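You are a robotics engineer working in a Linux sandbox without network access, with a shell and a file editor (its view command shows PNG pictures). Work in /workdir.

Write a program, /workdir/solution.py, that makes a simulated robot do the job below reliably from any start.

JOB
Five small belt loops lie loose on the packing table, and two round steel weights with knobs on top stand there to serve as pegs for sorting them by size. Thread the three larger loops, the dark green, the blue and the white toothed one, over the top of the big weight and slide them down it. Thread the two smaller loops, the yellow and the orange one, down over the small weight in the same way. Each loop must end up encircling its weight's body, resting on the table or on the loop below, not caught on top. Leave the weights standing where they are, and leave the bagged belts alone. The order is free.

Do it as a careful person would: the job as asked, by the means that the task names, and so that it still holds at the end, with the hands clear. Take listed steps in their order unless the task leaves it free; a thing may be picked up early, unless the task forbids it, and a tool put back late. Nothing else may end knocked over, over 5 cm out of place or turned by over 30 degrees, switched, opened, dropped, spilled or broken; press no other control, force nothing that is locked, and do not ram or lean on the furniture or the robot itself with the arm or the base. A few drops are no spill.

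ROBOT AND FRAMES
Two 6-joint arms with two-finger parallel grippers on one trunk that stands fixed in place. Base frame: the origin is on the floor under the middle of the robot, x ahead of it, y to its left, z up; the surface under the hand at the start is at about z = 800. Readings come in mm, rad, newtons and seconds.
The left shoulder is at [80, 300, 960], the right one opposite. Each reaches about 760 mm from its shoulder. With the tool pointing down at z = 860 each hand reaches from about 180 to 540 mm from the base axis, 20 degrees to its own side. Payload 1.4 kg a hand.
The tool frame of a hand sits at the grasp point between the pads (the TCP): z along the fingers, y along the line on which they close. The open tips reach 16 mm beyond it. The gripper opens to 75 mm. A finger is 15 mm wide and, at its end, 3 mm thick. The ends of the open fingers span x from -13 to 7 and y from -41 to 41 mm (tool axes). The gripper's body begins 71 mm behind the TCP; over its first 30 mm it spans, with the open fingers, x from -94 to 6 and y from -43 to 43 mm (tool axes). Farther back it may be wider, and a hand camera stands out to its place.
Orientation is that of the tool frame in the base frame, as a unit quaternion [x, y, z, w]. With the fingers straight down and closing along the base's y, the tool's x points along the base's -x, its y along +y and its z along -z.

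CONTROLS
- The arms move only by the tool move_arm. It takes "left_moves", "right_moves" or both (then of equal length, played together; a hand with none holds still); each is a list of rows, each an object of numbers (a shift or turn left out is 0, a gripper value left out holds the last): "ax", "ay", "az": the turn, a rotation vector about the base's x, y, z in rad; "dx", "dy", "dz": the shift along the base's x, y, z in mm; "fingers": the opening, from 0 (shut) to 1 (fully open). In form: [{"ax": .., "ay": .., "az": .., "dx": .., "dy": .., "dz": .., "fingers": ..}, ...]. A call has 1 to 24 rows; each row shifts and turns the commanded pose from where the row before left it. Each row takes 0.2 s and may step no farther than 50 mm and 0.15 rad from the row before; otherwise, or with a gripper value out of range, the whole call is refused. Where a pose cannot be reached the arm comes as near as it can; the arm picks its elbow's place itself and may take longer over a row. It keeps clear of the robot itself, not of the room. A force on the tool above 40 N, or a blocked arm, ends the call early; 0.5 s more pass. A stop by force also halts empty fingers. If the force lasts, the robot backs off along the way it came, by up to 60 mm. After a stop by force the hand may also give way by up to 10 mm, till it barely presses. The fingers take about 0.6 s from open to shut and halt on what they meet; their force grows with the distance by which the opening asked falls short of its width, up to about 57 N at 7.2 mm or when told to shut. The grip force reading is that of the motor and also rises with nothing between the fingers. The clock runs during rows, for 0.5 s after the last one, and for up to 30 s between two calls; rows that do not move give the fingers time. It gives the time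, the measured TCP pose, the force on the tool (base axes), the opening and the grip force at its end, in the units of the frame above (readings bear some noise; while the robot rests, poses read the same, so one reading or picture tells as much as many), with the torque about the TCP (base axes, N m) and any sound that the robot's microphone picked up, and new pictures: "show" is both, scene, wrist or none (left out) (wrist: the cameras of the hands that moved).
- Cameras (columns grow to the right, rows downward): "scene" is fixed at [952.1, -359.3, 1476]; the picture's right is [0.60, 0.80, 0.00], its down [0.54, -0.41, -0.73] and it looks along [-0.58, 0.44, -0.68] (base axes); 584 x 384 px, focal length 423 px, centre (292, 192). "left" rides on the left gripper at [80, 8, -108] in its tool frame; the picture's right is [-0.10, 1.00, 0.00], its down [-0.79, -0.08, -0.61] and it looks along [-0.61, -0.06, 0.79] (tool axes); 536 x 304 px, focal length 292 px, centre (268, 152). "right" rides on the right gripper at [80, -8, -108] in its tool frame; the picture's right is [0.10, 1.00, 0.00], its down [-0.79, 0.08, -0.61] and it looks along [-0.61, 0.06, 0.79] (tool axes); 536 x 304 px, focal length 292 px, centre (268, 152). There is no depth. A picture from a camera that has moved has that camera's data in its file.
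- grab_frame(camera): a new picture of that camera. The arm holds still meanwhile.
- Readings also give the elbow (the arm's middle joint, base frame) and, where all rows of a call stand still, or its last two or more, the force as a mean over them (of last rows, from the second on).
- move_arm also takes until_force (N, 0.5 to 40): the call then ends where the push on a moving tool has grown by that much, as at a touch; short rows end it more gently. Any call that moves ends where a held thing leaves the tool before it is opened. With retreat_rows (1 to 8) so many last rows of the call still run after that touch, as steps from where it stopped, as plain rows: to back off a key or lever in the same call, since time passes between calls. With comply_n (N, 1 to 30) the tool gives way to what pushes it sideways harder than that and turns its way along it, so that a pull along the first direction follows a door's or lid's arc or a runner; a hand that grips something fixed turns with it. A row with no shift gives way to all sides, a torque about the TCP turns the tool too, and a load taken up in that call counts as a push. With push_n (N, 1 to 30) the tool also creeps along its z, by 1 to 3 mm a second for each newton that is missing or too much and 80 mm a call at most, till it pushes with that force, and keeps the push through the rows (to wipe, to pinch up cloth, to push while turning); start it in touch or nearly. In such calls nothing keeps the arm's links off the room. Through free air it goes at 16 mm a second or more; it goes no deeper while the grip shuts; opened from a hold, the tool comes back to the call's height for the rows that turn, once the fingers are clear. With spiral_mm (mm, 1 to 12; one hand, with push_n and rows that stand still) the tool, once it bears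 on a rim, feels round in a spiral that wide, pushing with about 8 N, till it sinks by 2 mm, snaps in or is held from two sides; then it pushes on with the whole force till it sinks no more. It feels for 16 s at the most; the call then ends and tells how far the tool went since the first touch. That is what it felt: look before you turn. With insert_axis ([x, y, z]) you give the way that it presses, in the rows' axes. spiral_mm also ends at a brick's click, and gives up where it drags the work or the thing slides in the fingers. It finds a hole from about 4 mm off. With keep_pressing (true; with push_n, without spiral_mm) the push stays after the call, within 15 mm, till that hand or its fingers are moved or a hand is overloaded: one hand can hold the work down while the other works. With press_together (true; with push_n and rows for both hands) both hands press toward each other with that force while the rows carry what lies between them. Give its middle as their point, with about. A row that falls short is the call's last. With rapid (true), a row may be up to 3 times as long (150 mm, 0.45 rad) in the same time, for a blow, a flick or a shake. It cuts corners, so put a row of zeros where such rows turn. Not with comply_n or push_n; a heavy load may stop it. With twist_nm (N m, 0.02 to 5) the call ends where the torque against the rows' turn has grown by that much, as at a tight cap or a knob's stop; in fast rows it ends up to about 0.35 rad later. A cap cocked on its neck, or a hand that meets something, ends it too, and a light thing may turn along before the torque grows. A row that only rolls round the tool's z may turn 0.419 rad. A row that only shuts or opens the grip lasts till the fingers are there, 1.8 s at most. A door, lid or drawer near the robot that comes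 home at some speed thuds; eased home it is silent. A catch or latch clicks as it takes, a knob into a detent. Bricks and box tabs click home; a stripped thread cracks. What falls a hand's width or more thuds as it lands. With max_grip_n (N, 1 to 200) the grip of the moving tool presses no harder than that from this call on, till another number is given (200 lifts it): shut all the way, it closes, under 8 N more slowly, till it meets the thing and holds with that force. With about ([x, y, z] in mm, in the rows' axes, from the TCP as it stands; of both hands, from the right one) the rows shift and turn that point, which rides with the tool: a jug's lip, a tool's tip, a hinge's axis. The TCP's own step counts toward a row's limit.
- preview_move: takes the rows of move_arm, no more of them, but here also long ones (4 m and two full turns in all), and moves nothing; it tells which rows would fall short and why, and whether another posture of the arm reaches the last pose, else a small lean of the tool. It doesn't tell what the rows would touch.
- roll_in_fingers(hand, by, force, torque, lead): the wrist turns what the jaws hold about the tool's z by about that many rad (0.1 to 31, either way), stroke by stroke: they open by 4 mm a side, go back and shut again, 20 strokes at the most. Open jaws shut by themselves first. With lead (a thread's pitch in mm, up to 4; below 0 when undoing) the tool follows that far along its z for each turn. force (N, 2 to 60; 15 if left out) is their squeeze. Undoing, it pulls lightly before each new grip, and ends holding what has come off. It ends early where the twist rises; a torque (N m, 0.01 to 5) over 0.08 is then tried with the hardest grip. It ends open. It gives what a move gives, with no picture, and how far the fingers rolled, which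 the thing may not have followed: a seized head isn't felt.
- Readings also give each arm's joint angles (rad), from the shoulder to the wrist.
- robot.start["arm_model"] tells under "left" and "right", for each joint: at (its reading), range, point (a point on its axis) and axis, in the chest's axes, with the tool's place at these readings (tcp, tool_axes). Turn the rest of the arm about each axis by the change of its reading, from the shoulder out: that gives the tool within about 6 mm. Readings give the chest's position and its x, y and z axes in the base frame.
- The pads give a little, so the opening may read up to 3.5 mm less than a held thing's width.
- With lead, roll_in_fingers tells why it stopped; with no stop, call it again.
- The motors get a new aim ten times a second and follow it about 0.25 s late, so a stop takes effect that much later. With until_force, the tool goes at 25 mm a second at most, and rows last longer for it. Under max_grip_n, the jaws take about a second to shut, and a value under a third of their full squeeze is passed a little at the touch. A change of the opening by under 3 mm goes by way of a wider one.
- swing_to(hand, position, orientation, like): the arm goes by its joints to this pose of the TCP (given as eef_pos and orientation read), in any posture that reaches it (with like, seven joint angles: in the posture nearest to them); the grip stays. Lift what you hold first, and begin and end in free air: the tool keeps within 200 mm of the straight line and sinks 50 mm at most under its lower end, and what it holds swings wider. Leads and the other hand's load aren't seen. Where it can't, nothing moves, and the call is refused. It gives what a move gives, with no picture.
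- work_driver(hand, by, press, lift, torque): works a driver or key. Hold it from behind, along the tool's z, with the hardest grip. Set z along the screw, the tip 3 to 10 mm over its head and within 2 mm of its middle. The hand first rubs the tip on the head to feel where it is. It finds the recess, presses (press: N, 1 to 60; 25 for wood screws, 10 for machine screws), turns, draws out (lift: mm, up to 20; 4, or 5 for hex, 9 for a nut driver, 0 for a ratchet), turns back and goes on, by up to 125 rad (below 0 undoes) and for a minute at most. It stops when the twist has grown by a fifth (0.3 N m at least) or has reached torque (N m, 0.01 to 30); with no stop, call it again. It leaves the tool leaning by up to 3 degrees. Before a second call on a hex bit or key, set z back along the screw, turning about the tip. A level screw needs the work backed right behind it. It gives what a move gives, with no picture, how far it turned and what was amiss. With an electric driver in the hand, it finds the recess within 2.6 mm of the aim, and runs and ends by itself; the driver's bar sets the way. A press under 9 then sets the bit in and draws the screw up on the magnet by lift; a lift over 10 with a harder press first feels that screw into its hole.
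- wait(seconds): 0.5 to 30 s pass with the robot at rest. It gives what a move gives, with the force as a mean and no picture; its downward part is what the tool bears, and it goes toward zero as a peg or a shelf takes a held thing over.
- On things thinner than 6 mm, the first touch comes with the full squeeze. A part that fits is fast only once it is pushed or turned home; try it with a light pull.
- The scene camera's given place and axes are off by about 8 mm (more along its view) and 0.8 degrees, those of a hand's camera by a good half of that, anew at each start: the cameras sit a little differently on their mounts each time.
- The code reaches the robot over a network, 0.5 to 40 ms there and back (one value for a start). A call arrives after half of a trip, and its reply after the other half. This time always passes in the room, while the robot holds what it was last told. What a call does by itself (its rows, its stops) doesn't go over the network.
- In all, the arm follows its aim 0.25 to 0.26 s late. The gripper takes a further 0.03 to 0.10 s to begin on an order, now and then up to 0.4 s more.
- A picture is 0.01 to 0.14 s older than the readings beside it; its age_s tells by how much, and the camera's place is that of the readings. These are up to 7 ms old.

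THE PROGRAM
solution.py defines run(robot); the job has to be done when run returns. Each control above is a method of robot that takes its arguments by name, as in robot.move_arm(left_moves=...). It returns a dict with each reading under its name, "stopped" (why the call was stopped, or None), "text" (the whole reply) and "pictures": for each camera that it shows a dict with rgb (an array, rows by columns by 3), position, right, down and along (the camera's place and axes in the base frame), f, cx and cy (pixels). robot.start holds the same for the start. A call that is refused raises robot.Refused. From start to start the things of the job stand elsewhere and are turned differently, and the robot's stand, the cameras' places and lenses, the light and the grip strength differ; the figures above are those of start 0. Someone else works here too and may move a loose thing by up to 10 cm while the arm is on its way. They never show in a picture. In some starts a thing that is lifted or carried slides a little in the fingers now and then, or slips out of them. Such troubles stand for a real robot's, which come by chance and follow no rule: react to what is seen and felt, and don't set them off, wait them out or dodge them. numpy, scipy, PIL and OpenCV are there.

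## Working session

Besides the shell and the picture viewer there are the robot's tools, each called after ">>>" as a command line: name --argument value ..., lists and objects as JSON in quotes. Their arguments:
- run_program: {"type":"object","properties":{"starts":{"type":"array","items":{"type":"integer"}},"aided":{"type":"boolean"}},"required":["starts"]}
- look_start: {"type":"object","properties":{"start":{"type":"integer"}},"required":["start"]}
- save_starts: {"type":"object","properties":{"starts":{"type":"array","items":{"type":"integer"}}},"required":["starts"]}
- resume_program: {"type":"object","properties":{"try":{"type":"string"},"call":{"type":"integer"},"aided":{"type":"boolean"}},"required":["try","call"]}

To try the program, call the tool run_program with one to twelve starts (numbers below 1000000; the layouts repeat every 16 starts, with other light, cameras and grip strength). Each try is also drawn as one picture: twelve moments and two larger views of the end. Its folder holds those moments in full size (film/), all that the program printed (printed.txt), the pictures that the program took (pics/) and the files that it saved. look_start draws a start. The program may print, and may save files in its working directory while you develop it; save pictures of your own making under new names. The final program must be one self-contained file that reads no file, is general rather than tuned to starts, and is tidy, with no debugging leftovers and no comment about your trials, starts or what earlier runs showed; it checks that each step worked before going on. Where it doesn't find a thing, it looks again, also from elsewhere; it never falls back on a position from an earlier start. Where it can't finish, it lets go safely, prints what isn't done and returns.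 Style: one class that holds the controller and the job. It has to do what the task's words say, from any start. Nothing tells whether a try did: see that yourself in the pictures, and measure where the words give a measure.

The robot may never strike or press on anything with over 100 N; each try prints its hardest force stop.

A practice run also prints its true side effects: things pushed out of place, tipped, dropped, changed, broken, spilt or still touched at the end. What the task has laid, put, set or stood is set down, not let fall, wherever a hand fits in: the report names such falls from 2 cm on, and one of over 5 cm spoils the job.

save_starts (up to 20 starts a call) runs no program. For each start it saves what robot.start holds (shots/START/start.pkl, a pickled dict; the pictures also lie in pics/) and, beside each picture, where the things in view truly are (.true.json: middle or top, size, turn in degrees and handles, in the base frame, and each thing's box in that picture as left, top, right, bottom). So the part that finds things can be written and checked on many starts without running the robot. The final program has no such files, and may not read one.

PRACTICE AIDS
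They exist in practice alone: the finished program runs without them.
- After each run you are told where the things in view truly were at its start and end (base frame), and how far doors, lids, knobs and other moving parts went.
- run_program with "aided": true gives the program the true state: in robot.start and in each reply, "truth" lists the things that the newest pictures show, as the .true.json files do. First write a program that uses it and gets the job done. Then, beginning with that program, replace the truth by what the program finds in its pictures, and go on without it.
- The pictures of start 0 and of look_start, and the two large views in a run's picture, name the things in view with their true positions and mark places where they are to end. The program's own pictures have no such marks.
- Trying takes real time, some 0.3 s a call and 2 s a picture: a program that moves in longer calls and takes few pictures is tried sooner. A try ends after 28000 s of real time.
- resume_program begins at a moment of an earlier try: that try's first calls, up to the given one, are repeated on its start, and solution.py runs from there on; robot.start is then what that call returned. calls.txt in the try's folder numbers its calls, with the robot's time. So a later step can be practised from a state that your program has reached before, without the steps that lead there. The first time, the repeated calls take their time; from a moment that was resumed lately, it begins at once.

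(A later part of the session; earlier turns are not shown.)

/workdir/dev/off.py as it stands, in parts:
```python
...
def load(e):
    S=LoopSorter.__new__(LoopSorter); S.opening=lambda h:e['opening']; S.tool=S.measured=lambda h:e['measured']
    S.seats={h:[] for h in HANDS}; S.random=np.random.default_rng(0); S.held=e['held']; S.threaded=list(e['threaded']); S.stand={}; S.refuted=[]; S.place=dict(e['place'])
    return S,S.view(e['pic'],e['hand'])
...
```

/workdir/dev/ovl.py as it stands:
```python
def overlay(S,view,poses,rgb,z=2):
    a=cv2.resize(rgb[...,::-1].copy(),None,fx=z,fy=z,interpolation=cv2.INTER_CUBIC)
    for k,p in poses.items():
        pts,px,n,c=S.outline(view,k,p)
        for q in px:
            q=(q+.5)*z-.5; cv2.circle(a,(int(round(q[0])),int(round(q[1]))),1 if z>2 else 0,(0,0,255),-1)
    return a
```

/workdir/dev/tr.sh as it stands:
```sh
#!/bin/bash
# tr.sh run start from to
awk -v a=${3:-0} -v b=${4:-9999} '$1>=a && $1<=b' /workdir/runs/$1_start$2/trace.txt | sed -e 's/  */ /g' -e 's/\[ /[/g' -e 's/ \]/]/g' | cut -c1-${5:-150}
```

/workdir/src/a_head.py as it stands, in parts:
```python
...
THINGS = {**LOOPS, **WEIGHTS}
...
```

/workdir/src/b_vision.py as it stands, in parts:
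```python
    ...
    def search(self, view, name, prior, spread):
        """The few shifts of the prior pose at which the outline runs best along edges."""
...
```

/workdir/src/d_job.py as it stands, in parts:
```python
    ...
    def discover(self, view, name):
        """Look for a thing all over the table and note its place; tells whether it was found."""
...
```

```bash
cd /workdir; grep -n SETBACK runs/029_start*/trace.txt | cut -c1-140; dev/tr.sh 029 109 60 92 170; echo; grep -h " T$" runs/029_start*/trace.txt | sed -e 's/  */ /g' | awk '{print}' | cut -c1-150 | head -70
```

```text
runs/029_start106/trace.txt:222:130 209.1 SETBACK the green loop caught on the big weight
runs/029_start109/trace.txt:21: 10  18.5 SETBACK the blue loop is not under the hand
runs/029_start109/trace.txt:132: 75 128.8 SETBACK stopped in row 7 (left hand): the force on the tool passed its limit at 40 N (the readings
runs/029_start111/trace.txt:220:136 209.8 SETBACK the green loop caught on the big weight
 60 102.4 move l [551.5 42.6 899.] lean 30 hd -10 miss [-0.6 0.7 -0.4] rot 0.1 F [-1.4, 0.1, -1.8] op 2.2 
 61 104.2 move l [551.5 42.6 874.1] lean 30 hd -10 miss [0.4 -0.1 0.9] rot 0.2 F [0.2, -0.9, 0.9] op 2.2 
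 62 104.9 match v20 white 0.67 [0. -0.4 0.1] [-0.2 0. -0.] n 96 sp 5.0
 62 104.9 match v20 big 0.74 [-0.9 0.3 -0.9] [0. -0. -0.] n 133 sp 2.6
 62 104.9 rel seen [0.5 -0.5 24.] true [0. 0. 25.] tilt 0.2 0 fix [-9.6 -5.3 -5.4] [1. 1.8 -0.]
 63 107.7 move l [551.5 44.9 852.5] lean 30 hd -10 miss [1. 0.8 0.9] rot 0.1 F [2.4, -2.2, 1.5] op 2.2 T
 64 108.4 match v21 white 0.63 [-0.3 0.2 -0.] [0.3 0.4 0.] n 72 sp 5.0
 64 108.4 match v21 big 0.76 [0.4 0.1 -0.3] [-0.1 -0. -0.] n 140 sp 2.5
 64 108.4 rel seen [-1.6 1.2 1.8] true [-2. 2. 2.] tilt 0.7 0 fix [-10. -5.5 -5.] [1.1 1.9 -0.]
 65 110.2 move l [550.5 46.3 851.8] lean 30 hd -10 miss [-1.3 -0.3 -0.5] rot 0.2 F [-1.5, 0.6, -1.3] op 6.5 T
 66 111.9 move l [551.8 46.7 903.4] lean 30 hd -10 miss [0.3 0.2 -1.] rot 0.1 F [-0.7, 1.3, -2.1] op 6.5 
 67 113.9 move l [493.1 34.8 903.4] lean 18 hd -31 miss [0.1 -0.1 -0.7] rot 0.2 F [-6.2, 3.9, -1.2] op 74.6 
 68 114.6 TRUTH white [548.0, 16.0, 835.0] -> [549.0, 16.0, 824.0] tilt 0
 68 114.6 match v22 big 0.78 [-2. -8. -0.8] [-0.6 0.1 0.] n 200 sp 12.0
 68 114.6 fix [-8.2 1.4 -4.] [1.7 1.8 -0.]
 68 114.6 match v22 small 0.40 [0.6 1. 0.4] [0.2 -0.2 -0.] n 130 sp 15.0
 68 114.6 match v22 white 0.64 [3.1 -0. -3.2] [2.2 -0.7 0.] n 81 sp 4.0
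 69 118.5 move l [352.9 210.9 902.] lean 0 hd -17 miss [0.4 -0.9 -2.2] rot 0.5 F [4.3, -3.0, 0.4] op 74.6 
 70 119.2 match v23 orange 0.79 [6.8 -1.4 -4.3] [-0.3 0.3 -0.] n 118 sp 14.7
 70 119.2 fix [-15.5 2.3 0.2] [2. 1.5 -0.]
 70 119.2 match v23 yellow 0.60 [-13.8 -12.1 -1.4] [-0. -0. 0.] n 86 sp 15.0
 70 119.2 CHOOSE orange None left lean 47 nu 70 excess -75
 71 122.8 move l [359.6 185.8 902.] lean 47 hd -20 miss [-0.7 -0. -3.6] rot 0.5 F [2.9, -0.6, 0.5] op 29.8 
 72 124.8 move l [359.6 185.8 837.6] lean 47 hd -20 miss [-0.2 1.1 0.3] rot 0.3 F [-0.6, 0.8, 0.8] op 29.8 
 73 125.5 match v24 orange 0.83 [-0.2 -0.7 7.6] [1.9 -0.8 0.] n 105 sp 8.3
 73 125.5 fix [-14.9 4. -6.5] [0.1 2.2 -0.1]
 74 126.9 move l [359.6 185.8 837.6] lean 47 hd -20 miss [-1.5 0.4 -2.4] rot 0.2 F [-0.4, 1.1, -2.4] op 29.8 
 75 128.8 SETBACK stopped in row 7 (left hand): the force on the tool passed its limit at 40 N (the readings are from after the stop); the commanded pose is now the measu
 76 131.2 move l [361.6 186. 902.] lean 48 hd -20 miss [0.9 0. -0.5] rot 0.2 F [-0.3, 0.6, -2.0] op 29.8 
 77 133.9 move l [352.9 210.9 902.] lean 0 hd -17 miss [1.1 0.4 1.] rot 0.3 F [-2.8, 0.1, -1.4] op 74.6 
 78 134.6 match v25 orange 0.85 [-1.7 -1.7 -7.6] [-1. 0.8 0.] n 118 sp 13.5
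 78 134.6 fix [-14.7 3.9 0.9] [1. 1.5 -0.]
 78 134.6 match v25 yellow 0.59 [0.4 0. -0.4] [-0.2 -0. 0.] n 82 sp 15.0
 78 134.6 CHOOSE orange None left lean 47 nu 70 excess -75
 79 138.2 move l [359.6 185.8 902.] lean 47 hd -20 miss [-0.3 0.1 -1.6] rot 0.2 F [-0.6, 1.3, -0.1] op 29.8 
 80 140.1 move l [359.6 185.8 837.6] lean 47 hd -20 miss [-0. -0.9 0.2] rot 0.2 F [0.1, 0.0, 2.6] op 29.8 
 81 140.8 match v26 orange 0.84 [0.5 0.6 8.4] [1. -0.8 0.] n 104 sp 8.2
 81 140.8 fix [-14.8 3.7 -6.4] [0. 2.3 -0.1]
 82 142.2 move l [359.6 185.8 838.2] lean 47 hd -20 miss [-0.6 0.8 -1.2] rot 0.2 F [0.3, 1.7, -2.4] op 29.8 
 83 144.1 move l [359.6 185.8 806.] lean 47 hd -20 miss [-3.2 0.3 -9.8] rot 2.1 F [-6.1, 1.8, 9.0] op 29.8 T
 84 145.5 move l [359.6 185.8 816.] lean 47 hd -20 miss [-1.6 1.1 -1.8] rot 0.4 F [0.8, -1.1, -2.6] op 29.8 T
 85 146.6 grip 0.0 -> 1.4
 86 148.9 move l [361.4 184.4 902.1] lean 48 hd -20 miss [0.1 0. -0.8] rot 0.2 F [0.5, 0.0, -2.7] op 1.4 
 87 150.7 move l [485.8 117.1 902.] lean 47 hd -35 miss [-1.1 -0.3 0.3] rot 0.2 F [-4.9, 0.3, 0.3] op 1.4 
 88 151.4 match v27 orange 0.81 [-4.9 2.6 -0.8] [0.4 0.2 0.] n 83 sp 5.0
 88 151.4 match v27 small 0.38 [-0.8 3.1 1.5] [-0. -0.6 0.] n 124 sp 12.9
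 88 151.4 discover v27 left small [560.9 143.5 800.] 0 [572.0, 146.0, 819.0] 0
 89 157.4 move l [439.2 278.4 942.] lean 47 hd -17 miss [-1. -0.6 0.3] rot 0.3 F [3.3, -1.4, 0.3] op 1.4 
 90 158.2 match v28 orange 0.73 [-0.1 0.5 0.2] [0.1 0. 0.] n 83 sp 5.0
 90 158.2 match v28 small 0.73 [-7.9 3.9 -0.6] [1.6 0.1 -0.] n 240 sp 15.0
 90 158.2 rel seen [-104. 155.7 106.4] true [-109. 149. 109.] tilt 0.9 1 fix [-7. 3.7 -9.5] [-1.5 2.2 -0.1]
 90 158.2 match v28 big 0.67 [-6.5 5.7 1.7] [-0.4 -0.3 -0.] n 193 sp 15.0
 90 158.2 DESCENT orange (array([0. , 0. , 46.6]), 4.5) (array([-0.5, 0. , 30.8]), 4.0) (array([-2.5, -3. , 12.]), 0.4)
 91 161.4 move l [551. 123.5 902.4] lean 47 hd -20 miss [0.2 -0.7 -1.3] rot 0.1 F [-5.7, 1.7, -0.4] op 1.4 
 92 163.2 move l [551. 123.5 863.] lean 47 hd -20 miss [0.1 1. -0.1] rot 0.2 F [0.8, -0.1, 1.6] op 1.4 

 12 29.0 move r [ 491.8 -106.6 807.1] lean 35 hd 20 miss [ 0.5 -0.4 -9. ] rot 0.3 F [-2.9, 0.2, 7.5] op 30.0 T
 13 30.2 move r [ 491.8 -106.6 822.9] lean 35 hd 20 miss [ 1.6 -0.3 2.1] rot 0.8 F [-1.1, 0.7, -3.5] op 30.0 T
 27 51.4 move r [ 578.1 -132.6 834.9] lean 35 hd 20 miss [ 0.3 -0.5 -0.2] rot 0.2 F [0.0, 0.8, 0.9] op 2.2 T
 29 54.1 move r [ 577.4 -133.3 835.6] lean 35 hd 20 miss [-0.1 1.2 0.1] rot 0.2 F [-4.3, -1.6, 0.3] op 6.4 T
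 39 70.3 move r [ 476.5 -158.7 807.1] lean 35 hd 20 miss [ 0. -0.8 -6.6] rot 0.3 F [-2.9, -0.2, 8.6] op 30.2 T
 40 71.2 move r [ 476.5 -158.7 817.5] lean 35 hd 20 miss [3. 0.7 3.1] rot 0.8 F [3.1, 1.4, -2.2] op 30.2 T
 52 89.0 move r [552.6 -54.8 844.6] lean 37 hd 40 miss [ 1.8 -0.4 1.5] rot 0.1 F [-4.5, -3.4, 0.7] op 1.4 T
 54 91.3 move r [549. -52.5 843.7] lean 36 hd 40 miss [-0.9 -0.2 0.6] rot 0.2 F [4.4, 0.9, 0.6] op 6.7 T
 65 111.3 move l [412.7 251.1 807.5] lean 24 hd -10 miss [ 0.9 0. -9.2] rot 0.3 F [-1.0, 0.2, 11.5] op 30.5 T
 66 112.2 move l [412.7 251.1 816.2] lean 24 hd -10 miss [ 1.4 1.5 -1.1] rot 0.4 F [-1.6, 0.2, 5.5] op 30.5 T
 78 130.4 move l [579.4 203.2 828.6] lean 24 hd -0 miss [ 0.4 1. -0.7] rot 0.2 F [-5.5, 0.8, 1.9] op 1.4 T
 80 132.6 move l [577.6 204.9 829.7] lean 24 hd 0 miss [-0.3 0.8 0.6] rot 0.4 F [11.7, -2.7, -0.8] op 6.7 T
 90 148.6 move l [497. 73.8 807.5] lean 24 hd -30 miss [-0.6 -0.4 -9.8] rot 0.6 F [4.7, -3.3, 5.6] op 30.0 T
 91 149.6 move l [497. 73.8 821. ] lean 24 hd -30 miss [ 4. -1.2 1.8] rot 0.7 F [-4.3, 2.5, -0.3] op 30.0 T
105 169.0 move l [588.5 209.3 832.1] lean 24 hd -0 miss [ 0.6 -0.3 0.2] rot 0.3 F [0.7, -1.0, 1.6] op 1.4 T
107 171.5 move l [586.3 209.6 832.2] lean 25 hd 0 miss [-1. 0.1 -0.3] rot 0.4 F [11.6, -3.0, -1.2] op 6.7 T
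117 191.7 move r [ 629.4 -150.3 806. ] lean 47 hd 52 miss [ -3.3 -0.4 -10.9] rot 0.9 F [-8.1, -1.7, 2.3] op 30.5 T
118 192.6 move r [ 629.4 -150.3 821.4] lean 47 hd 52 miss [ 0.6 -0.6 2. ] rot 0.4 F [-1.8, -0.6, -1.6] op 30.5 T
142 225.1 move r [550.7 -64.2 860.5] lean 46 hd 20 miss [-1.4 0.5 -4.5] rot 0.6 F [0.0, 0.0, 2.4] op 1.4 T
144 227.6 move r [551.7 -62.9 865.9] lean 46 hd 20 miss [-0.3 0.1 0.2] rot 0.2 F [-4.6, -3.3, 1.7] op 6.4 T
 20 36.6 move r [ 350.3 -199.2 807.1] lean 35 hd 20 miss [ 1.6 -0. -9.5] rot 0.3 F [-6.9, -3.4, 18.6] op 29.9 T
 21 37.8 move r [ 350.3 -199.2 824.1] lean 35 hd 20 miss [ 0.8 -0.2 0.4] rot 0.3 F [0.2, -0.8, -2.8] op 30.1 T
 33 57.0 move r [504.4 32.6 836. ] lean 35 hd 50 miss [-1.2 -0.4 -0.5] rot 0.3 F [5.4, 4.1, -1.2] op 1.4 T
 35 59.3 move r [500.6 36.2 836.5] lean 35 hd 50 miss [ 0.4 -2.4 0.2] rot 0.3 F [5.8, 4.4, -1.2] op 6.6 T
 48 85.2 move l [438.8 -19. 807.4] lean 30 hd -40 miss [ 0.1 -0.2 -9.6] rot 0.2 F [-0.3, 0.3, 8.4] op 29.9 T
 49 86.3 move l [438.8 -19. 825. ] lean 30 hd -40 miss [ 2.6 -0.7 2.6] rot 0.6 F [-0.6, -0.1, -2.1] op 29.9 T
 63 107.7 move l [551.5 44.9 852.5] lean 30 hd -10 miss [1. 0.8 0.9] rot 0.1 F [2.4, -2.2, 1.5] op 2.2 T
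 65 110.2 move l [550.5 46.3 851.8] lean 30 hd -10 miss [-1.3 -0.3 -0.5] rot 0.2 F [-1.5, 0.6, -1.3] op 6.5 T
 83 144.1 move l [359.6 185.8 806. ] lean 47 hd -20 miss [-3.2 0.3 -9.8] rot 2.1 F [-6.1, 1.8, 9.0] op 29.8 T
 84 145.5 move l [359.6 185.8 816. ] lean 47 hd -20 miss [-1.6 1.1 -1.8] rot 0.4 F [0.8, -1.1, -2.6] op 29.8 T
101 174.1 move l [548.4 120.9 828.3] lean 48 hd -20 miss [-0.7 -0.7 -1.3] rot 0.2 F [0.1, 0.8, 0.9] op 1.4 T
103 176.3 move l [549.4 120.1 829.4] lean 47 hd -20 miss [-0.7 0.4 -0.7] rot 0.5 F [0.7, 0.7, 1.9] op 6.6 T
112 192.1 move l [451.8 92.1 807.5] lean 24 hd -30 miss [-1.4 -0.1 -9.7] rot 0.1 F [0.9, -0.6, 7.8] op 29.9 T
113 193.0 move l [451.8 92.1 821. ] lean 24 hd -30 miss [-0.1 0.7 2. ] rot 0.2 F [3.1, -0.3, -1.8] op 30.1 T
124 209.3 move l [542.5 119.9 828.6] lean 23 hd -20 miss [-1. -0.1 -0.9] rot 0.3 F [0.9, 0.4, 1.0] op 1.5 T
126 211.6 move l [542.7 117.7 829.2] lean 24 hd -20 miss [-0.2 0.1 -0.1] rot 0.2 F [-0.3, 1.1, 1.7] op 7.0 T
136 231.2 move r [ 578.3 -186.6 807.4] lean 30 hd -25 miss [ 0.4 0.8 -10.7] rot 0.3 F [-0.6, 0.6, 6.2] op 30.4 T
137 232.1 move r [ 578.3 -186.6 822.7] lean 30 hd -25 miss [2.7 0.4 0.7] rot 0.7 F [-2.5, -0.9, -2.2] op 30.3 T
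150 251.8 move r [522.3 -28. 860.1] lean 30 hd 16 miss [-1.1 0. -3.4] rot 0.2 F [1.3, 1.4, 3.5] op 1.4 T
152 254.2 move r [524.1 -30.8 864. ] lean 30 hd 16 miss [1.5 0.2 3.8] rot 0.3 F [2.6, 2.2, -0.9] op 6.6 T
 12 24.8 move r [ 362.8 -140.5 806.8] lean 40 hd 30 miss [ 0.6 0.9 -9.3] rot 0.5 F [-10.4, -3.7, 19.8] op 30.0 T
 13 25.9 move r [ 362.8 -140.5 824. ] lean 40 hd 30 miss [-0.1 -0.5 -2.3] rot 0.4 F [0.0, -0.3, -3.2] op 30.2 T
 26 46.4 move r [554.9 44.7 834.2] lean 40 hd 50 miss [-1.2 0.2 1.3] rot 0.2 F [1.8, 0.7, 1.7] op 1.2 T
 28 48.8 move r [554.3 45.6 833.6] lean 40 hd 50 miss [-1. 0.1 -1.4] rot 0.2 F [2.3, 1.7, -0.3] op 6.8 T
 37 64.9 move r [436.5 9. 806.8] lean 40 hd 40 miss [-0.8 0.4 -9.1] rot 0.3 F [-2.2, -2.4, 9.7] op 30.5 T
 38 66.1 move r [436.5 9. 823.8] lean 40 hd 40 miss [-2.9 -0.6 -1.7] rot 0.3 F [5.0, 3.5, -3.0] op 30.5 T
 49 84.3 move r [552.6 37.4 843. ] lean 40 hd 40 miss [0.2 0.7 0.5] rot 0.3 F [-3.0, -2.3, -0.1] op 2.0 T
 51 86.8 move r [550.6 37.9 843.3] lean 40 hd 40 miss [-1.1 -0.5 -1.6] rot 0.3 F [5.4, 2.9, -0.4] op 6.2 T
 62 107.3 move l [383.9 185.9 807.5] lean 24 hd -20 miss [ 1.8 -1. -10.5] rot 0.6 F [-1.9, 0.9, 12.7] op 30.5 T
 63 108.2 move l [383.9 185.9 817.5] lean 24 hd -20 miss [ 1.4 -2. -0.6] rot 0.5 F [1.2, -0.2, 4.8] op 30.8 T
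 77 128.3 move l [552.7 136.4 829.9] lean 24 hd -30 miss [ 1.4 -0.4 1.8] rot 0.2 F [2.0, 0.4, 2.0] op 1.5 T
 79 130.6 move l [551. 136.4 827.7] lean 24 hd -30 miss [-0.6 -0.3 -0.4] rot 0.1 F [3.5, -0.6, -0.2] op 6.8 T
 90 147.0 move l [486.8 137.4 807.5] lean 24 hd -20 miss [ -0.6 0.5 -10.5] rot 0.1 F [-0.3, -1.1, 7.6] op 30.0 T
 91 147.9 move l [486.8 137.4 821.7] lean 24 hd -20 miss [ 0.3 -0.4 2.8] rot 0.4 F [0.9, -2.1, -1.2] op 30.2 T
104 166.0 move l [570.6 184.1 831.1] lean 24 hd -0 miss [ 1.1 -1.1 0.8] rot 0.3 F [-5.3, -0.1, 1.3] op 1.5 T
106 168.2 move l [570.6 187.7 829.7] lean 24 hd -0 miss [-1.4 1.1 0.2] rot 0.6 F [7.1, -3.9, -0.2] op 6.8 T
117 188.2 move r [ 611.5 -126.6 806.8] lean 40 hd 8 miss [-1.4 0.1 -9.2] rot 0.5 F [-0.4, -0.8, 5.6] op 30.5 T
118 189.2 move r [ 611.5 -126.6 820.6] lean 40 hd 8 miss [-1. 0.4 2.1] rot 0.3 F [0.1, -1.1, -2.4] op 30.5 T
133 209.4 move r [568.5 47.1 857.3] lean 39 hd 48 miss [-0.1 -0.1 -2.6] rot 0.2 F [0.5, 1.2, 2.7] op 2.0 T
135 211.7 move r [566.8 48.9 861.3] lean 39 hd 48 miss [ 0.6 -0.6 1.5] rot 0.1 F [6.1, 4.1, 0.0] op 7.8 T
 16 31.1 move l [ 453. -101.8 807.4] lean 30 hd -40 miss [ 1. -0.4 -9.7] rot 0.4 F [1.2, -0.9, 6.2] op 30.1 T
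 17 32.2 move l [ 453. -101.8 824.6] lean 30 hd -40 miss [-0.6 -1.5 1.9] rot 0.4 F [-0.5, 0.8, -1.1] op 30.4 T
 32 53.5 move l [573.5 87.6 835.5] lean 30 hd -10 miss [1.7 0.3 3.6] rot 0.5 F [-0.4, -1.2, 1.0] op 6.6 T
 34 55.8 move l [572.7 87.9 832.2] lean 30 hd -10 miss [ 0.7 -0.4 2.4] rot 0.3 F [2.5, -2.1, -1.0] op 11.4 T
 43 71.7 move l [410.7 -14.9 807.4] lean 30 hd -40 miss [-1.6 0.8 -9.7] rot 0.5 F [-2.5, 1.8, 6.8] op 29.9 T
 44 72.8 move l [410.7 -14.9 825. ] lean 30 hd -40 miss [ 0.9 -1.2 1.9] rot 0.4 F [1.5, -2.4, -2.9] op 30.1 T
 55 90.4 move l [540.5 9.8 844.1] lean 29 hd -40 miss [-1.5 -1.3 0.3] rot 0.0 F [3.2, -0.3, 1.3] op 2.4 T
 57 93.1 move l [541.4 11.1 843.7] lean 29 hd -40 miss [-0.1 -0.8 -1.4] rot 0.3 F [-4.2, 2.5, -1.7] op 6.8 T
 67 109.6 move l [410.8 218.8 806. ] lean 0 hd -10 miss [ 0.1 0.6 -9.8] rot 0.5 F [-1.0, 0.6, 7.2] op 29.9 T
 68 110.6 move l [410.8 218.8 815.4] lean 0 hd -10 miss [-1.9 0.3 -1.2] rot 0.2 F [-6.9, 0.8, 0.2] op 29.9 T
```

```bash
cd /workdir; dev/tr.sh 029 109 0 20 170; grep -h "CHOOSE" runs/02[59]_start*/trace.txt | awk '{print $4,$(NF-4)}' | sort | uniq -c | sort -k2,2 -k3,3n | awk '{printf "%s:%s x%s; ",$2,$3,$1}'
```

```text
 1 1.2 move l [397.7 301. 902.4] lean 1 hd 0 miss [0.2 -0.1 -0.7] rot 0.1 F [1.0, -0.6, -1.3] op 75.0 
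 2 2.9 move l [300. 380. 950.] lean 0 hd 17 miss [0.7 -0.9 -1.3] rot 0.3 F [2.9, 0.3, 0.8] op 75.0 
 3 4.1 move r [397.7 -299.6 902.3] lean 0 hd 1 miss [0.9 0.5 -1.3] rot 0.2 F [-2.2, 0.2, -1.4] op 75.0 
 4 5.9 move r [300. -380. 950.] lean 0 hd -17 miss [0. 0.7 -1.3] rot 0.1 F [7.6, -0.4, 2.2] op 75.0 
 5 5.9 discover v3 None blue [434.7 -163.5 800.] 0 [450.0, -160.0, 808.0] 0
 5 5.9 discover v3 None white [416.4 -50.6 800.] 0 [431.0, -48.0, 808.0] 0
 5 5.9 discover v3 None orange [374.9 204.3 800.] 0 [391.0, 205.0, 804.0] 0
 5 5.9 discover v3 None yellow [471.8 116.4 800.] 0 [486.0, 117.0, 806.0] 0
 5 5.9 discover v3 None green [611.1 -164.6 800.] 0 [624.0, -162.0, 806.0] 0
 5 5.9 discover v3 None big [539.2 15.9 800.] 0 [549.0, 15.0, 833.0] 0
 5 5.9 discover v3 None small [511.5 -13.4 800.] 0 [572.0, 146.0, 819.0] 0
 6 11.6 move r [413.1 -171.4 902.] lean 0 hd 20 miss [0.1 -0.4 0.1] rot 0.2 F [-4.4, -2.3, -0.9] op 75.0 
 7 12.3 match v4 blue 0.63 [16.2 1.1 0.3] [-1.6 -0.5 0.] n 117 sp 26.4
 7 12.3 fix [-15.3 -4. -0.3] [1.6 0.5 0.]
 7 12.3 match v4 white 0.70 [1.9 -0.8 0.2] [0.2 -0.1 -0.] n 74 sp 15.0
 7 12.3 CHOOSE blue None right lean 35 nu 50 excess 19
 8 16.1 move r [405.6 -138.1 903.1] lean 35 hd 40 miss [-0.3 0.5 -1.] rot 0.1 F [4.5, 1.6, -0.4] op 30.4 
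 9 17.8 move r [405.6 -138.1 846.6] lean 35 hd 40 miss [1.6 -0.2 1.7] rot 0.4 F [0.7, -0.2, 1.9] op 30.4 
 10 18.5 TRUTH blue [450.0, -160.0, 808.0] -> [386.0, -230.0, 808.0] tilt 0
 10 18.5 match v5 blue 0.00 [0. 0. 0.] [0. 0. 0.] n 97 sp 7.8
 10 18.5 SETBACK the blue loop is not under the hand
 11 20.6 move r [403.9 -138.1 903.2] lean 35 hd 40 miss [-0.1 0.3 -1.9] rot 0.3 F [0.8, 0.5, -2.5] op 30.4 
 12 23.1 move r [413.1 -171.4 902.] lean 0 hd 20 miss [1.2 -1.2 0.1] rot 0.2 F [-5.1, -2.1, -1.7] op 75.0 
 13 23.9 match v6 blue 0.05 [-9.8 -2.9 -0.2] [0.1 -0.1 -0.] n 119 sp 14.5
 13 23.9 discover v6 right blue [369. -233. 800.] 0 [386.0, -230.0, 808.0] 0
 14 26.9 move r [327. -242.1 942.] lean 0 hd 12 miss [2.7 -0.1 0.1] rot 0.3 F [3.9, 2.1, 1.1] op 75.0 
 15 27.6 match v7 blue 0.58 [1.5 -4.5 -0.1] [-0.1 0.4 0.] n 119 sp 15.2
 15 27.6 fix [-17.6 0.3 -0.5] [1.7 0.2 0.]
 15 27.6 CHOOSE blue None right lean 35 nu 70 excess 19
 16 30.6 move r [350.3 -199.2 903.1] lean 35 hd 20 miss [0.1 0.5 -1.8] rot 0.5 F [3.0, 0.7, -0.2] op 30.1 
 17 32.3 move r [350.3 -199.2 846.6] lean 35 hd 20 miss [1.1 0.9 1.6] rot 0.4 F [0.5, -0.1, 1.9] op 30.1 
 18 33.0 match v8 blue 0.70 [-1.5 4.8 -1.4] [1.5 0. 0.] n 98 sp 7.9
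 18 33.0 fix [-16.1 -3.2 0.1] [0.2 0.1 0.]
 19 34.5 move r [350.3 -199.2 846.6] lean 35 hd 20 miss [-0.5 0.1 -1.7] rot 0.4 F [3.8, 1.5, -0.2] op 30.1 
 20 36.6 move r [350.3 -199.2 807.1] lean 35 hd 20 miss [1.6 -0. -9.5] rot 0.3 F [-6.9, -3.4, 18.6] op 29.9 T
blue:0 x1; blue:24 x2; blue:30 x4; blue:35 x7; blue:40 x4; green:6 x1; green:24 x1; green:30 x1; green:35 x8; green:40 x3; green:44 x1; green:47 x7; orange:0 x5; orange:18 x1; orange:24 x7; orange:30 x1; orange:35 x1; orange:47 x2; white:0 x1; white:24 x5; white:30 x2; white:35 x5; white:40 x3; yellow:0 x6; yellow:12 x1; yellow:18 x1; yellow:24 x7; yellow:30 x1; yellow:35 x1; 
```

View /workdir/runs/028_start109/film/05.png

```text
The path /workdir/runs/028_start109/film/05.png does not exist. Please provide a valid path.
```

```bash
cd /workdir; grep -n "small" runs/029_start109/trace.txt | sed -e 's/  */ /g' | cut -c1-150 | head -20; ls runs/028_start109/film; cat dev/off.py dev/vw.py; ls dev shots | head -120
```

```text
11: 5 5.9 discover v3 None small [511.5 -13.4 800. ] 0 [572.0, 146.0, 819.0] 0
44: 25 44.1 match v9 small 0.20 [0.1 9. 0.2] [-0. -0. 0.] n 219 sp 15.0
68: 38 63.7 match v13 small 0.18 [ 1.5 0.6 -0.6] [ 0.1 -0.1 -0. ] n 217 sp 15.0
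74: 40 67.5 match v14 small 0.21 [-1.4 -1.6 0.4] [0. 0. 0.] n 218 sp 15.0
94: 54 92.6 match v17 small 0.34 [-0.4 -1.9 -0.1] [-0.2 -0. 0. ] n 180 sp 15.0
120: 68 114.6 match v22 small 0.40 [0.6 1. 0.4] [ 0.2 -0.2 -0. ] n 130 sp 15.0
150: 88 151.4 match v27 small 0.38 [-0.8 3.1 1.5] [-0. -0.6 0. ] n 124 sp 12.9
151: 88 151.4 discover v27 left small [560.9 143.5 800. ] 0 [572.0, 146.0, 819.0] 0
154: 90 158.2 match v28 small 0.73 [-7.9 3.9 -0.6] [ 1.6 0.1 -0. ] n 240 sp 15.0
161: 93 163.9 match v29 small 0.69 [ 3.7 -0.2 -3. ] [-1. 0.4 0. ] n 192 sp 6.6
166: 96 167.3 match v30 small 0.68 [ 1.2 3.6 -0.2] [-0.1 -0.1 -0. ] n 182 sp 4.0
172:100 171.7 match v31 small 0.65 [-0.9 -2. 0.3] [-0.2 -0.3 -0. ] n 133 sp 2.5
176:102 174.8 match v32 small 0.65 [-1.1 -0.9 0.1] [-0. -0.1 0. ] n 106 sp 2.5
181:106 181.5 TRUTH small [572.0, 146.0, 819.0] -> [574.0, 151.0, 819.0] tilt 0
183:106 181.5 match v33 small 0.70 [ 2.9 2.4 -5.5] [-1. 0.5 -0. ] n 240 sp 12.7
201:117 199.1 match v36 small 0.71 [-6.7 8.1 -1.2] [0.6 0.3 0. ] n 227 sp 13.0
207:120 203.7 match v37 small 0.73 [ 3.2 -3. 0.4] [ 0. -0. -0.] n 136 sp 5.2
212:123 207.3 match v38 small 0.79 [ 0.2 -0.8 -0.3] [-0.1 -0. 0. ] n 127 sp 2.5
216:125 210.1 match v39 small 0.61 [-0.2 -0.1 0.3] [-0. 0.1 -0. ] n 88 sp 2.6
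222:129 216.0 match v40 small 0.72 [-0.7 2.6 -0.2] [-0.2 0.2 0. ] n 223 sp 11.1
00_0s.png
01_17s.png
02_37s.png
03_63s.png
04_80s.png
05_106s.png
06_128s.png
07_161s.png
08_192s.png
09_243s.png
10_287s.png
11_345s.png
import sys,pickle,glob,re,time,os
exec(''.join(open(os.environ.get('SRC','src')+'/%s.py'%n).read() for n in ('a_head','b_vision','c_arm','d_job')))
np.set_printoptions(precision=1,suppress=True,linewidth=200)
def load(e):
    S=LoopSorter.__new__(LoopSorter); S.opening=lambda h:e['opening']; S.tool=S.measured=lambda h:e['measured']
    S.seats={h:[] for h in HANDS}; S.random=np.random.default_rng(0); S.held=e['held']; S.threaded=list(e['threaded']); S.stand={}; S.refuted=[]; S.place=dict(e['place'])
    return S,S.view(e['pic'],e['hand'])
def at(S,v,m):
    v['pose']=m['cam']; v['tool']=m['tool']; S.place=dict(m['place'])
import sys,pickle
sys.path.insert(0,'.'); exec(''.join(open('src/%s.py'%n).read() for n in ('a_head','b_vision'))+open('dev/ovl.py').read())
V=pickle.load(open(glob_dir+'/views.pkl','rb')) if 0 else None
import glob
d=sorted(glob.glob('runs/%s'%sys.argv[1].replace(':','_start') if ':' in sys.argv[1] else 'runs/%s*'%sys.argv[1]))[0]; V=pickle.load(open(d+'/views.pkl','rb')); ims=[]
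z=2 if len(sys.argv)<=4 else 1.4
for n in sys.argv[2:]:
    e=V[int(n)-1]; S=LoopSorter.__new__(LoopSorter); S.align=lambda v:0; S.opening=lambda h:e['opening']; S.tool=S.measured=lambda h:np.eye(4)
    v=S.view(e['pic'],e['hand']); a=cv2.resize(e['pic']['rgb'][...,::-1].copy(),None,fx=z,fy=z,interpolation=cv2.INTER_CUBIC)
    best={}
    for m in e['matches']:
        if m['name'] not in best or m['share']>best[m['name']]['share']: best[m['name']]=m
    for m in best.values():
        v['pose']=m['cam']; v['tool']=m['tool']; S.place=m['place']
        for q in S.outline(v,m['name'],m['pose'])[1]:
            q=(q+.5)*z-.5; cv2.circle(a,(int(round(q[0])),int(round(q[1]))),1,(0,0,255) if m['share']>.42 else (255,0,255),-1)
    cv2.putText(a,'v'+n+' '+' '.join('%s %.2f'%(k,m['share']) for k,m in best.items()),(4,a.shape[0]-8),0,.5,(0,255,255),1); ims.append(a)
H=max(a.shape[0] for a in ims); W=max(a.shape[1] for a in ims)
ims=[np.pad(a,((0,H-a.shape[0]),(0,W-a.shape[1]),(0,0))) for a in ims]
c=1 if z==2 else 2
while len(ims)%c: ims.append(ims[0]*0)
cv2.imwrite('view/s.png',np.vstack([np.hstack(ims[i:i+c]) for i in range(0,len(ims),c)]))
dev:
att.py
base.py
build.sh
cal1.py
cal2.py
cal3.py
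cal4.py
crop.py
debug.py
e1.py
e10.py
e11.py
e12.py
e13.py
e2.py
e3.py
e4.py
e5.py
e6.py
e7.py
e8.py
e9.py
ed.py
fr.py
hex.py
hex2.py
kin.py
mk.sh
off.py
ovl.py
per.py
sheet.py
show.sh
slide.py
solution_028.py
src_022
src_024
t_crop.py
t_fr.py
t_fr2.py
t_hand.py
t_held.py
t_ik.py
t_one.py
t_plan.py
t_re.py
t_scene.py
t_tilt.py
t_tip.py
tr.sh
vis0.py
vw.py
x1.py
x2.py
x3.py

shots:
0
1
10
11
12
13
14
15
2
3
4
5
6
7
8
9
```

View /workdir/runs/028_start109/pics/006_scene.png

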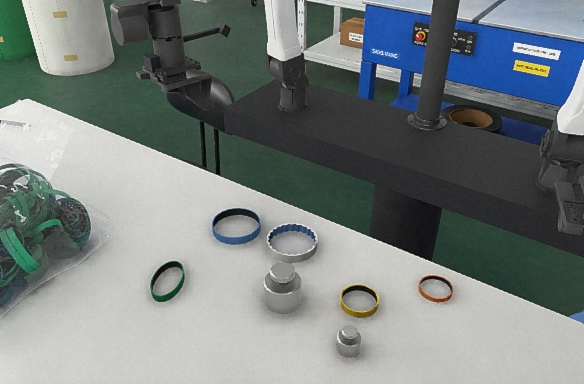

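```bash
cd /workdir; cat > dev/touch.py <<'E'
import glob,re,numpy as np
np.set_printoptions(precision=1,suppress=True,linewidth=200)
R=[]
for f in sorted(glob.glob('runs/0[2-9]*/trace.txt')):
    if int(f[5:8])<22: continue
    L=open(f).read().split('\n')
    for i,l in enumerate(L):
        m=re.search(r'move (.) \[(.*?)\] lean (\S+) hd (\S+) miss \[(.*?)\] rot (\S+) F \[(.*?)\] op (\S+) T',l)
        if m:
            p=np.array(m[2].split(),float); miss=np.array(m[5].split(),float); F=np.array(m[7].split(','),float)
            if p[2]<809 and float(m[8])>25:
                r=np.hypot(p[0]-80,p[1]-(300 if m[1]=='l' else -300))
                R.append((float(m[3]),r,miss[2],float(m[6]),np.linalg.norm(F),F[2]))
R=np.array(R)
for lean in np.unique(R[:,0]):
    for a,b in ((0,330),(330,420),(420,520),(520,700)):
        q=R[(R[:,0]==lean)&(R[:,1]>=a)&(R[:,1]<b)]
        if len(q): print(lean,a,b,len(q),'missz',q[:,2].mean().round(1),q[:,2].min(),q[:,2].max(),'rot',q[:,3].mean().round(1),q[:,3].max(),'|F|',q[:,4].mean().round(1),q[:,4].max().round(1))
E
python3 dev/touch.py; grep -l "force on the tool passed" runs/0*/trace.txt runs/0*/printed.txt
```

```text
0.0 0 330 20 missz -12.2 -21.4 -9.2 rot 0.3 0.6 |F| 10.0 16.3
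0.0 330 420 33 missz -13.7 -22.0 -5.9 rot 0.3 0.6 |F| 8.9 12.8
0.0 420 520 1 missz -10.5 -10.5 -10.5 rot 0.2 0.2 |F| 8.6 8.6
6.0 330 420 9 missz -34.3 -40.6 -10.3 rot 1.6 2.5 |F| 19.9 23.7
6.0 420 520 1 missz -13.2 -13.2 -13.2 rot 0.1 0.1 |F| 8.5 8.5
12.0 330 420 3 missz -9.5 -9.8 -9.2 rot 0.3 0.5 |F| 7.5 7.6
12.0 420 520 3 missz -9.6 -10.0 -9.3 rot 0.1 0.2 |F| 9.2 10.4
18.0 0 330 1 missz -10.7 -10.7 -10.7 rot 0.5 0.5 |F| 13.6 13.6
18.0 330 420 10 missz -11.1 -17.3 -7.1 rot 0.4 1.7 |F| 10.1 15.7
18.0 420 520 8 missz -9.2 -11.7 -7.2 rot 0.3 0.5 |F| 7.2 9.6
24.0 0 330 2 missz -10.5 -10.5 -10.5 rot 0.5 0.6 |F| 13.7 14.5
24.0 330 420 27 missz -8.8 -10.6 -4.6 rot 0.3 0.5 |F| 9.9 12.3
24.0 420 520 19 missz -10.2 -16.7 -6.9 rot 0.3 0.7 |F| 7.8 11.6
24.0 520 700 4 missz -10.9 -20.7 -5.2 rot 0.4 0.6 |F| 7.4 10.8
27.0 330 420 1 missz -9.5 -9.5 -9.5 rot 0.1 0.1 |F| 9.2 9.2
30.0 330 420 10 missz -8.8 -11.4 -5.4 rot 0.3 0.6 |F| 11.1 14.5
30.0 420 520 14 missz -9.3 -11.7 -5.8 rot 0.5 1.0 |F| 7.2 10.4
30.0 520 700 10 missz -11.4 -14.9 -5.3 rot 0.5 1.5 |F| 7.1 10.2
35.0 0 330 2 missz -6.1 -9.5 -2.7 rot 0.4 0.4 |F| 13.2 20.1
35.0 330 420 15 missz -7.2 -10.4 -4.1 rot 0.4 1.4 |F| 10.0 18.1
35.0 420 520 14 missz -7.2 -10.6 -3.6 rot 0.2 0.4 |F| 7.6 10.1
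35.0 520 700 9 missz -10.2 -13.9 -4.1 rot 0.8 2.1 |F| 6.5 9.7
40.0 0 330 1 missz -9.3 -9.3 -9.3 rot 0.5 0.5 |F| 22.7 22.7
40.0 330 420 4 missz -7.9 -9.7 -3.8 rot 0.2 0.4 |F| 14.1 17.0
40.0 420 520 6 missz -9.6 -10.4 -8.9 rot 0.2 0.4 |F| 9.8 11.9
40.0 520 700 5 missz -8.4 -9.4 -6.2 rot 0.5 1.2 |F| 5.2 6.2
44.0 0 330 1 missz -9.3 -9.3 -9.3 rot 1.2 1.2 |F| 15.2 15.2
44.0 520 700 5 missz -9.8 -11.1 -8.1 rot 0.7 1.6 |F| 6.6 8.6
47.0 0 330 1 missz -9.8 -9.8 -9.8 rot 2.1 2.1 |F| 11.0 11.0
47.0 520 700 8 missz -10.5 -15.3 -6.0 rot 1.0 1.6 |F| 6.3 10.6
runs/029_start109/trace.txt
runs/028_start109/printed.txt
runs/029_start109/printed.txt
```

```bash
cd /workdir; cat > dev/t_sc2.py <<'E'
exec(open('dev/off.py').read())
seen=set(); bad=0; n=0; T=time.time()
for f in sorted(glob.glob('runs/0[2-9]*/views.pkl')):
    if int(f[5:8])<22: continue
    V=pickle.load(open(f,'rb'))
    e=next((e for e in V if e['hand'] is None),None)
    st=f.split('start')[1].split('/')[0]
    if e is None or st in seen or len(e['truth'])<7: continue
    seen.add(st); S,v=load(e); S.place={}; S.threaded=[]; S.held=None; out=[]
    for name in THINGS: S.discover(v,name)
    err={k:S.place[k][:2,3]-e['truth'][k]['centre'][:2] for k in S.place}
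    med=np.median(list(err.values()),axis=0); n+=1
    out=[(k,err[k].round() if k in err else None) for k in THINGS if k not in err or norm(err[k]-med)>12]
    if out: bad+=1; print(f,out)
print(n,bad,time.time()-T)
E
python3 dev/t_sc2.py
```

```text
runs/029_start109/views.pkl [('small', array([ -61., -159.]))]
41 1 165.54691886901855
```

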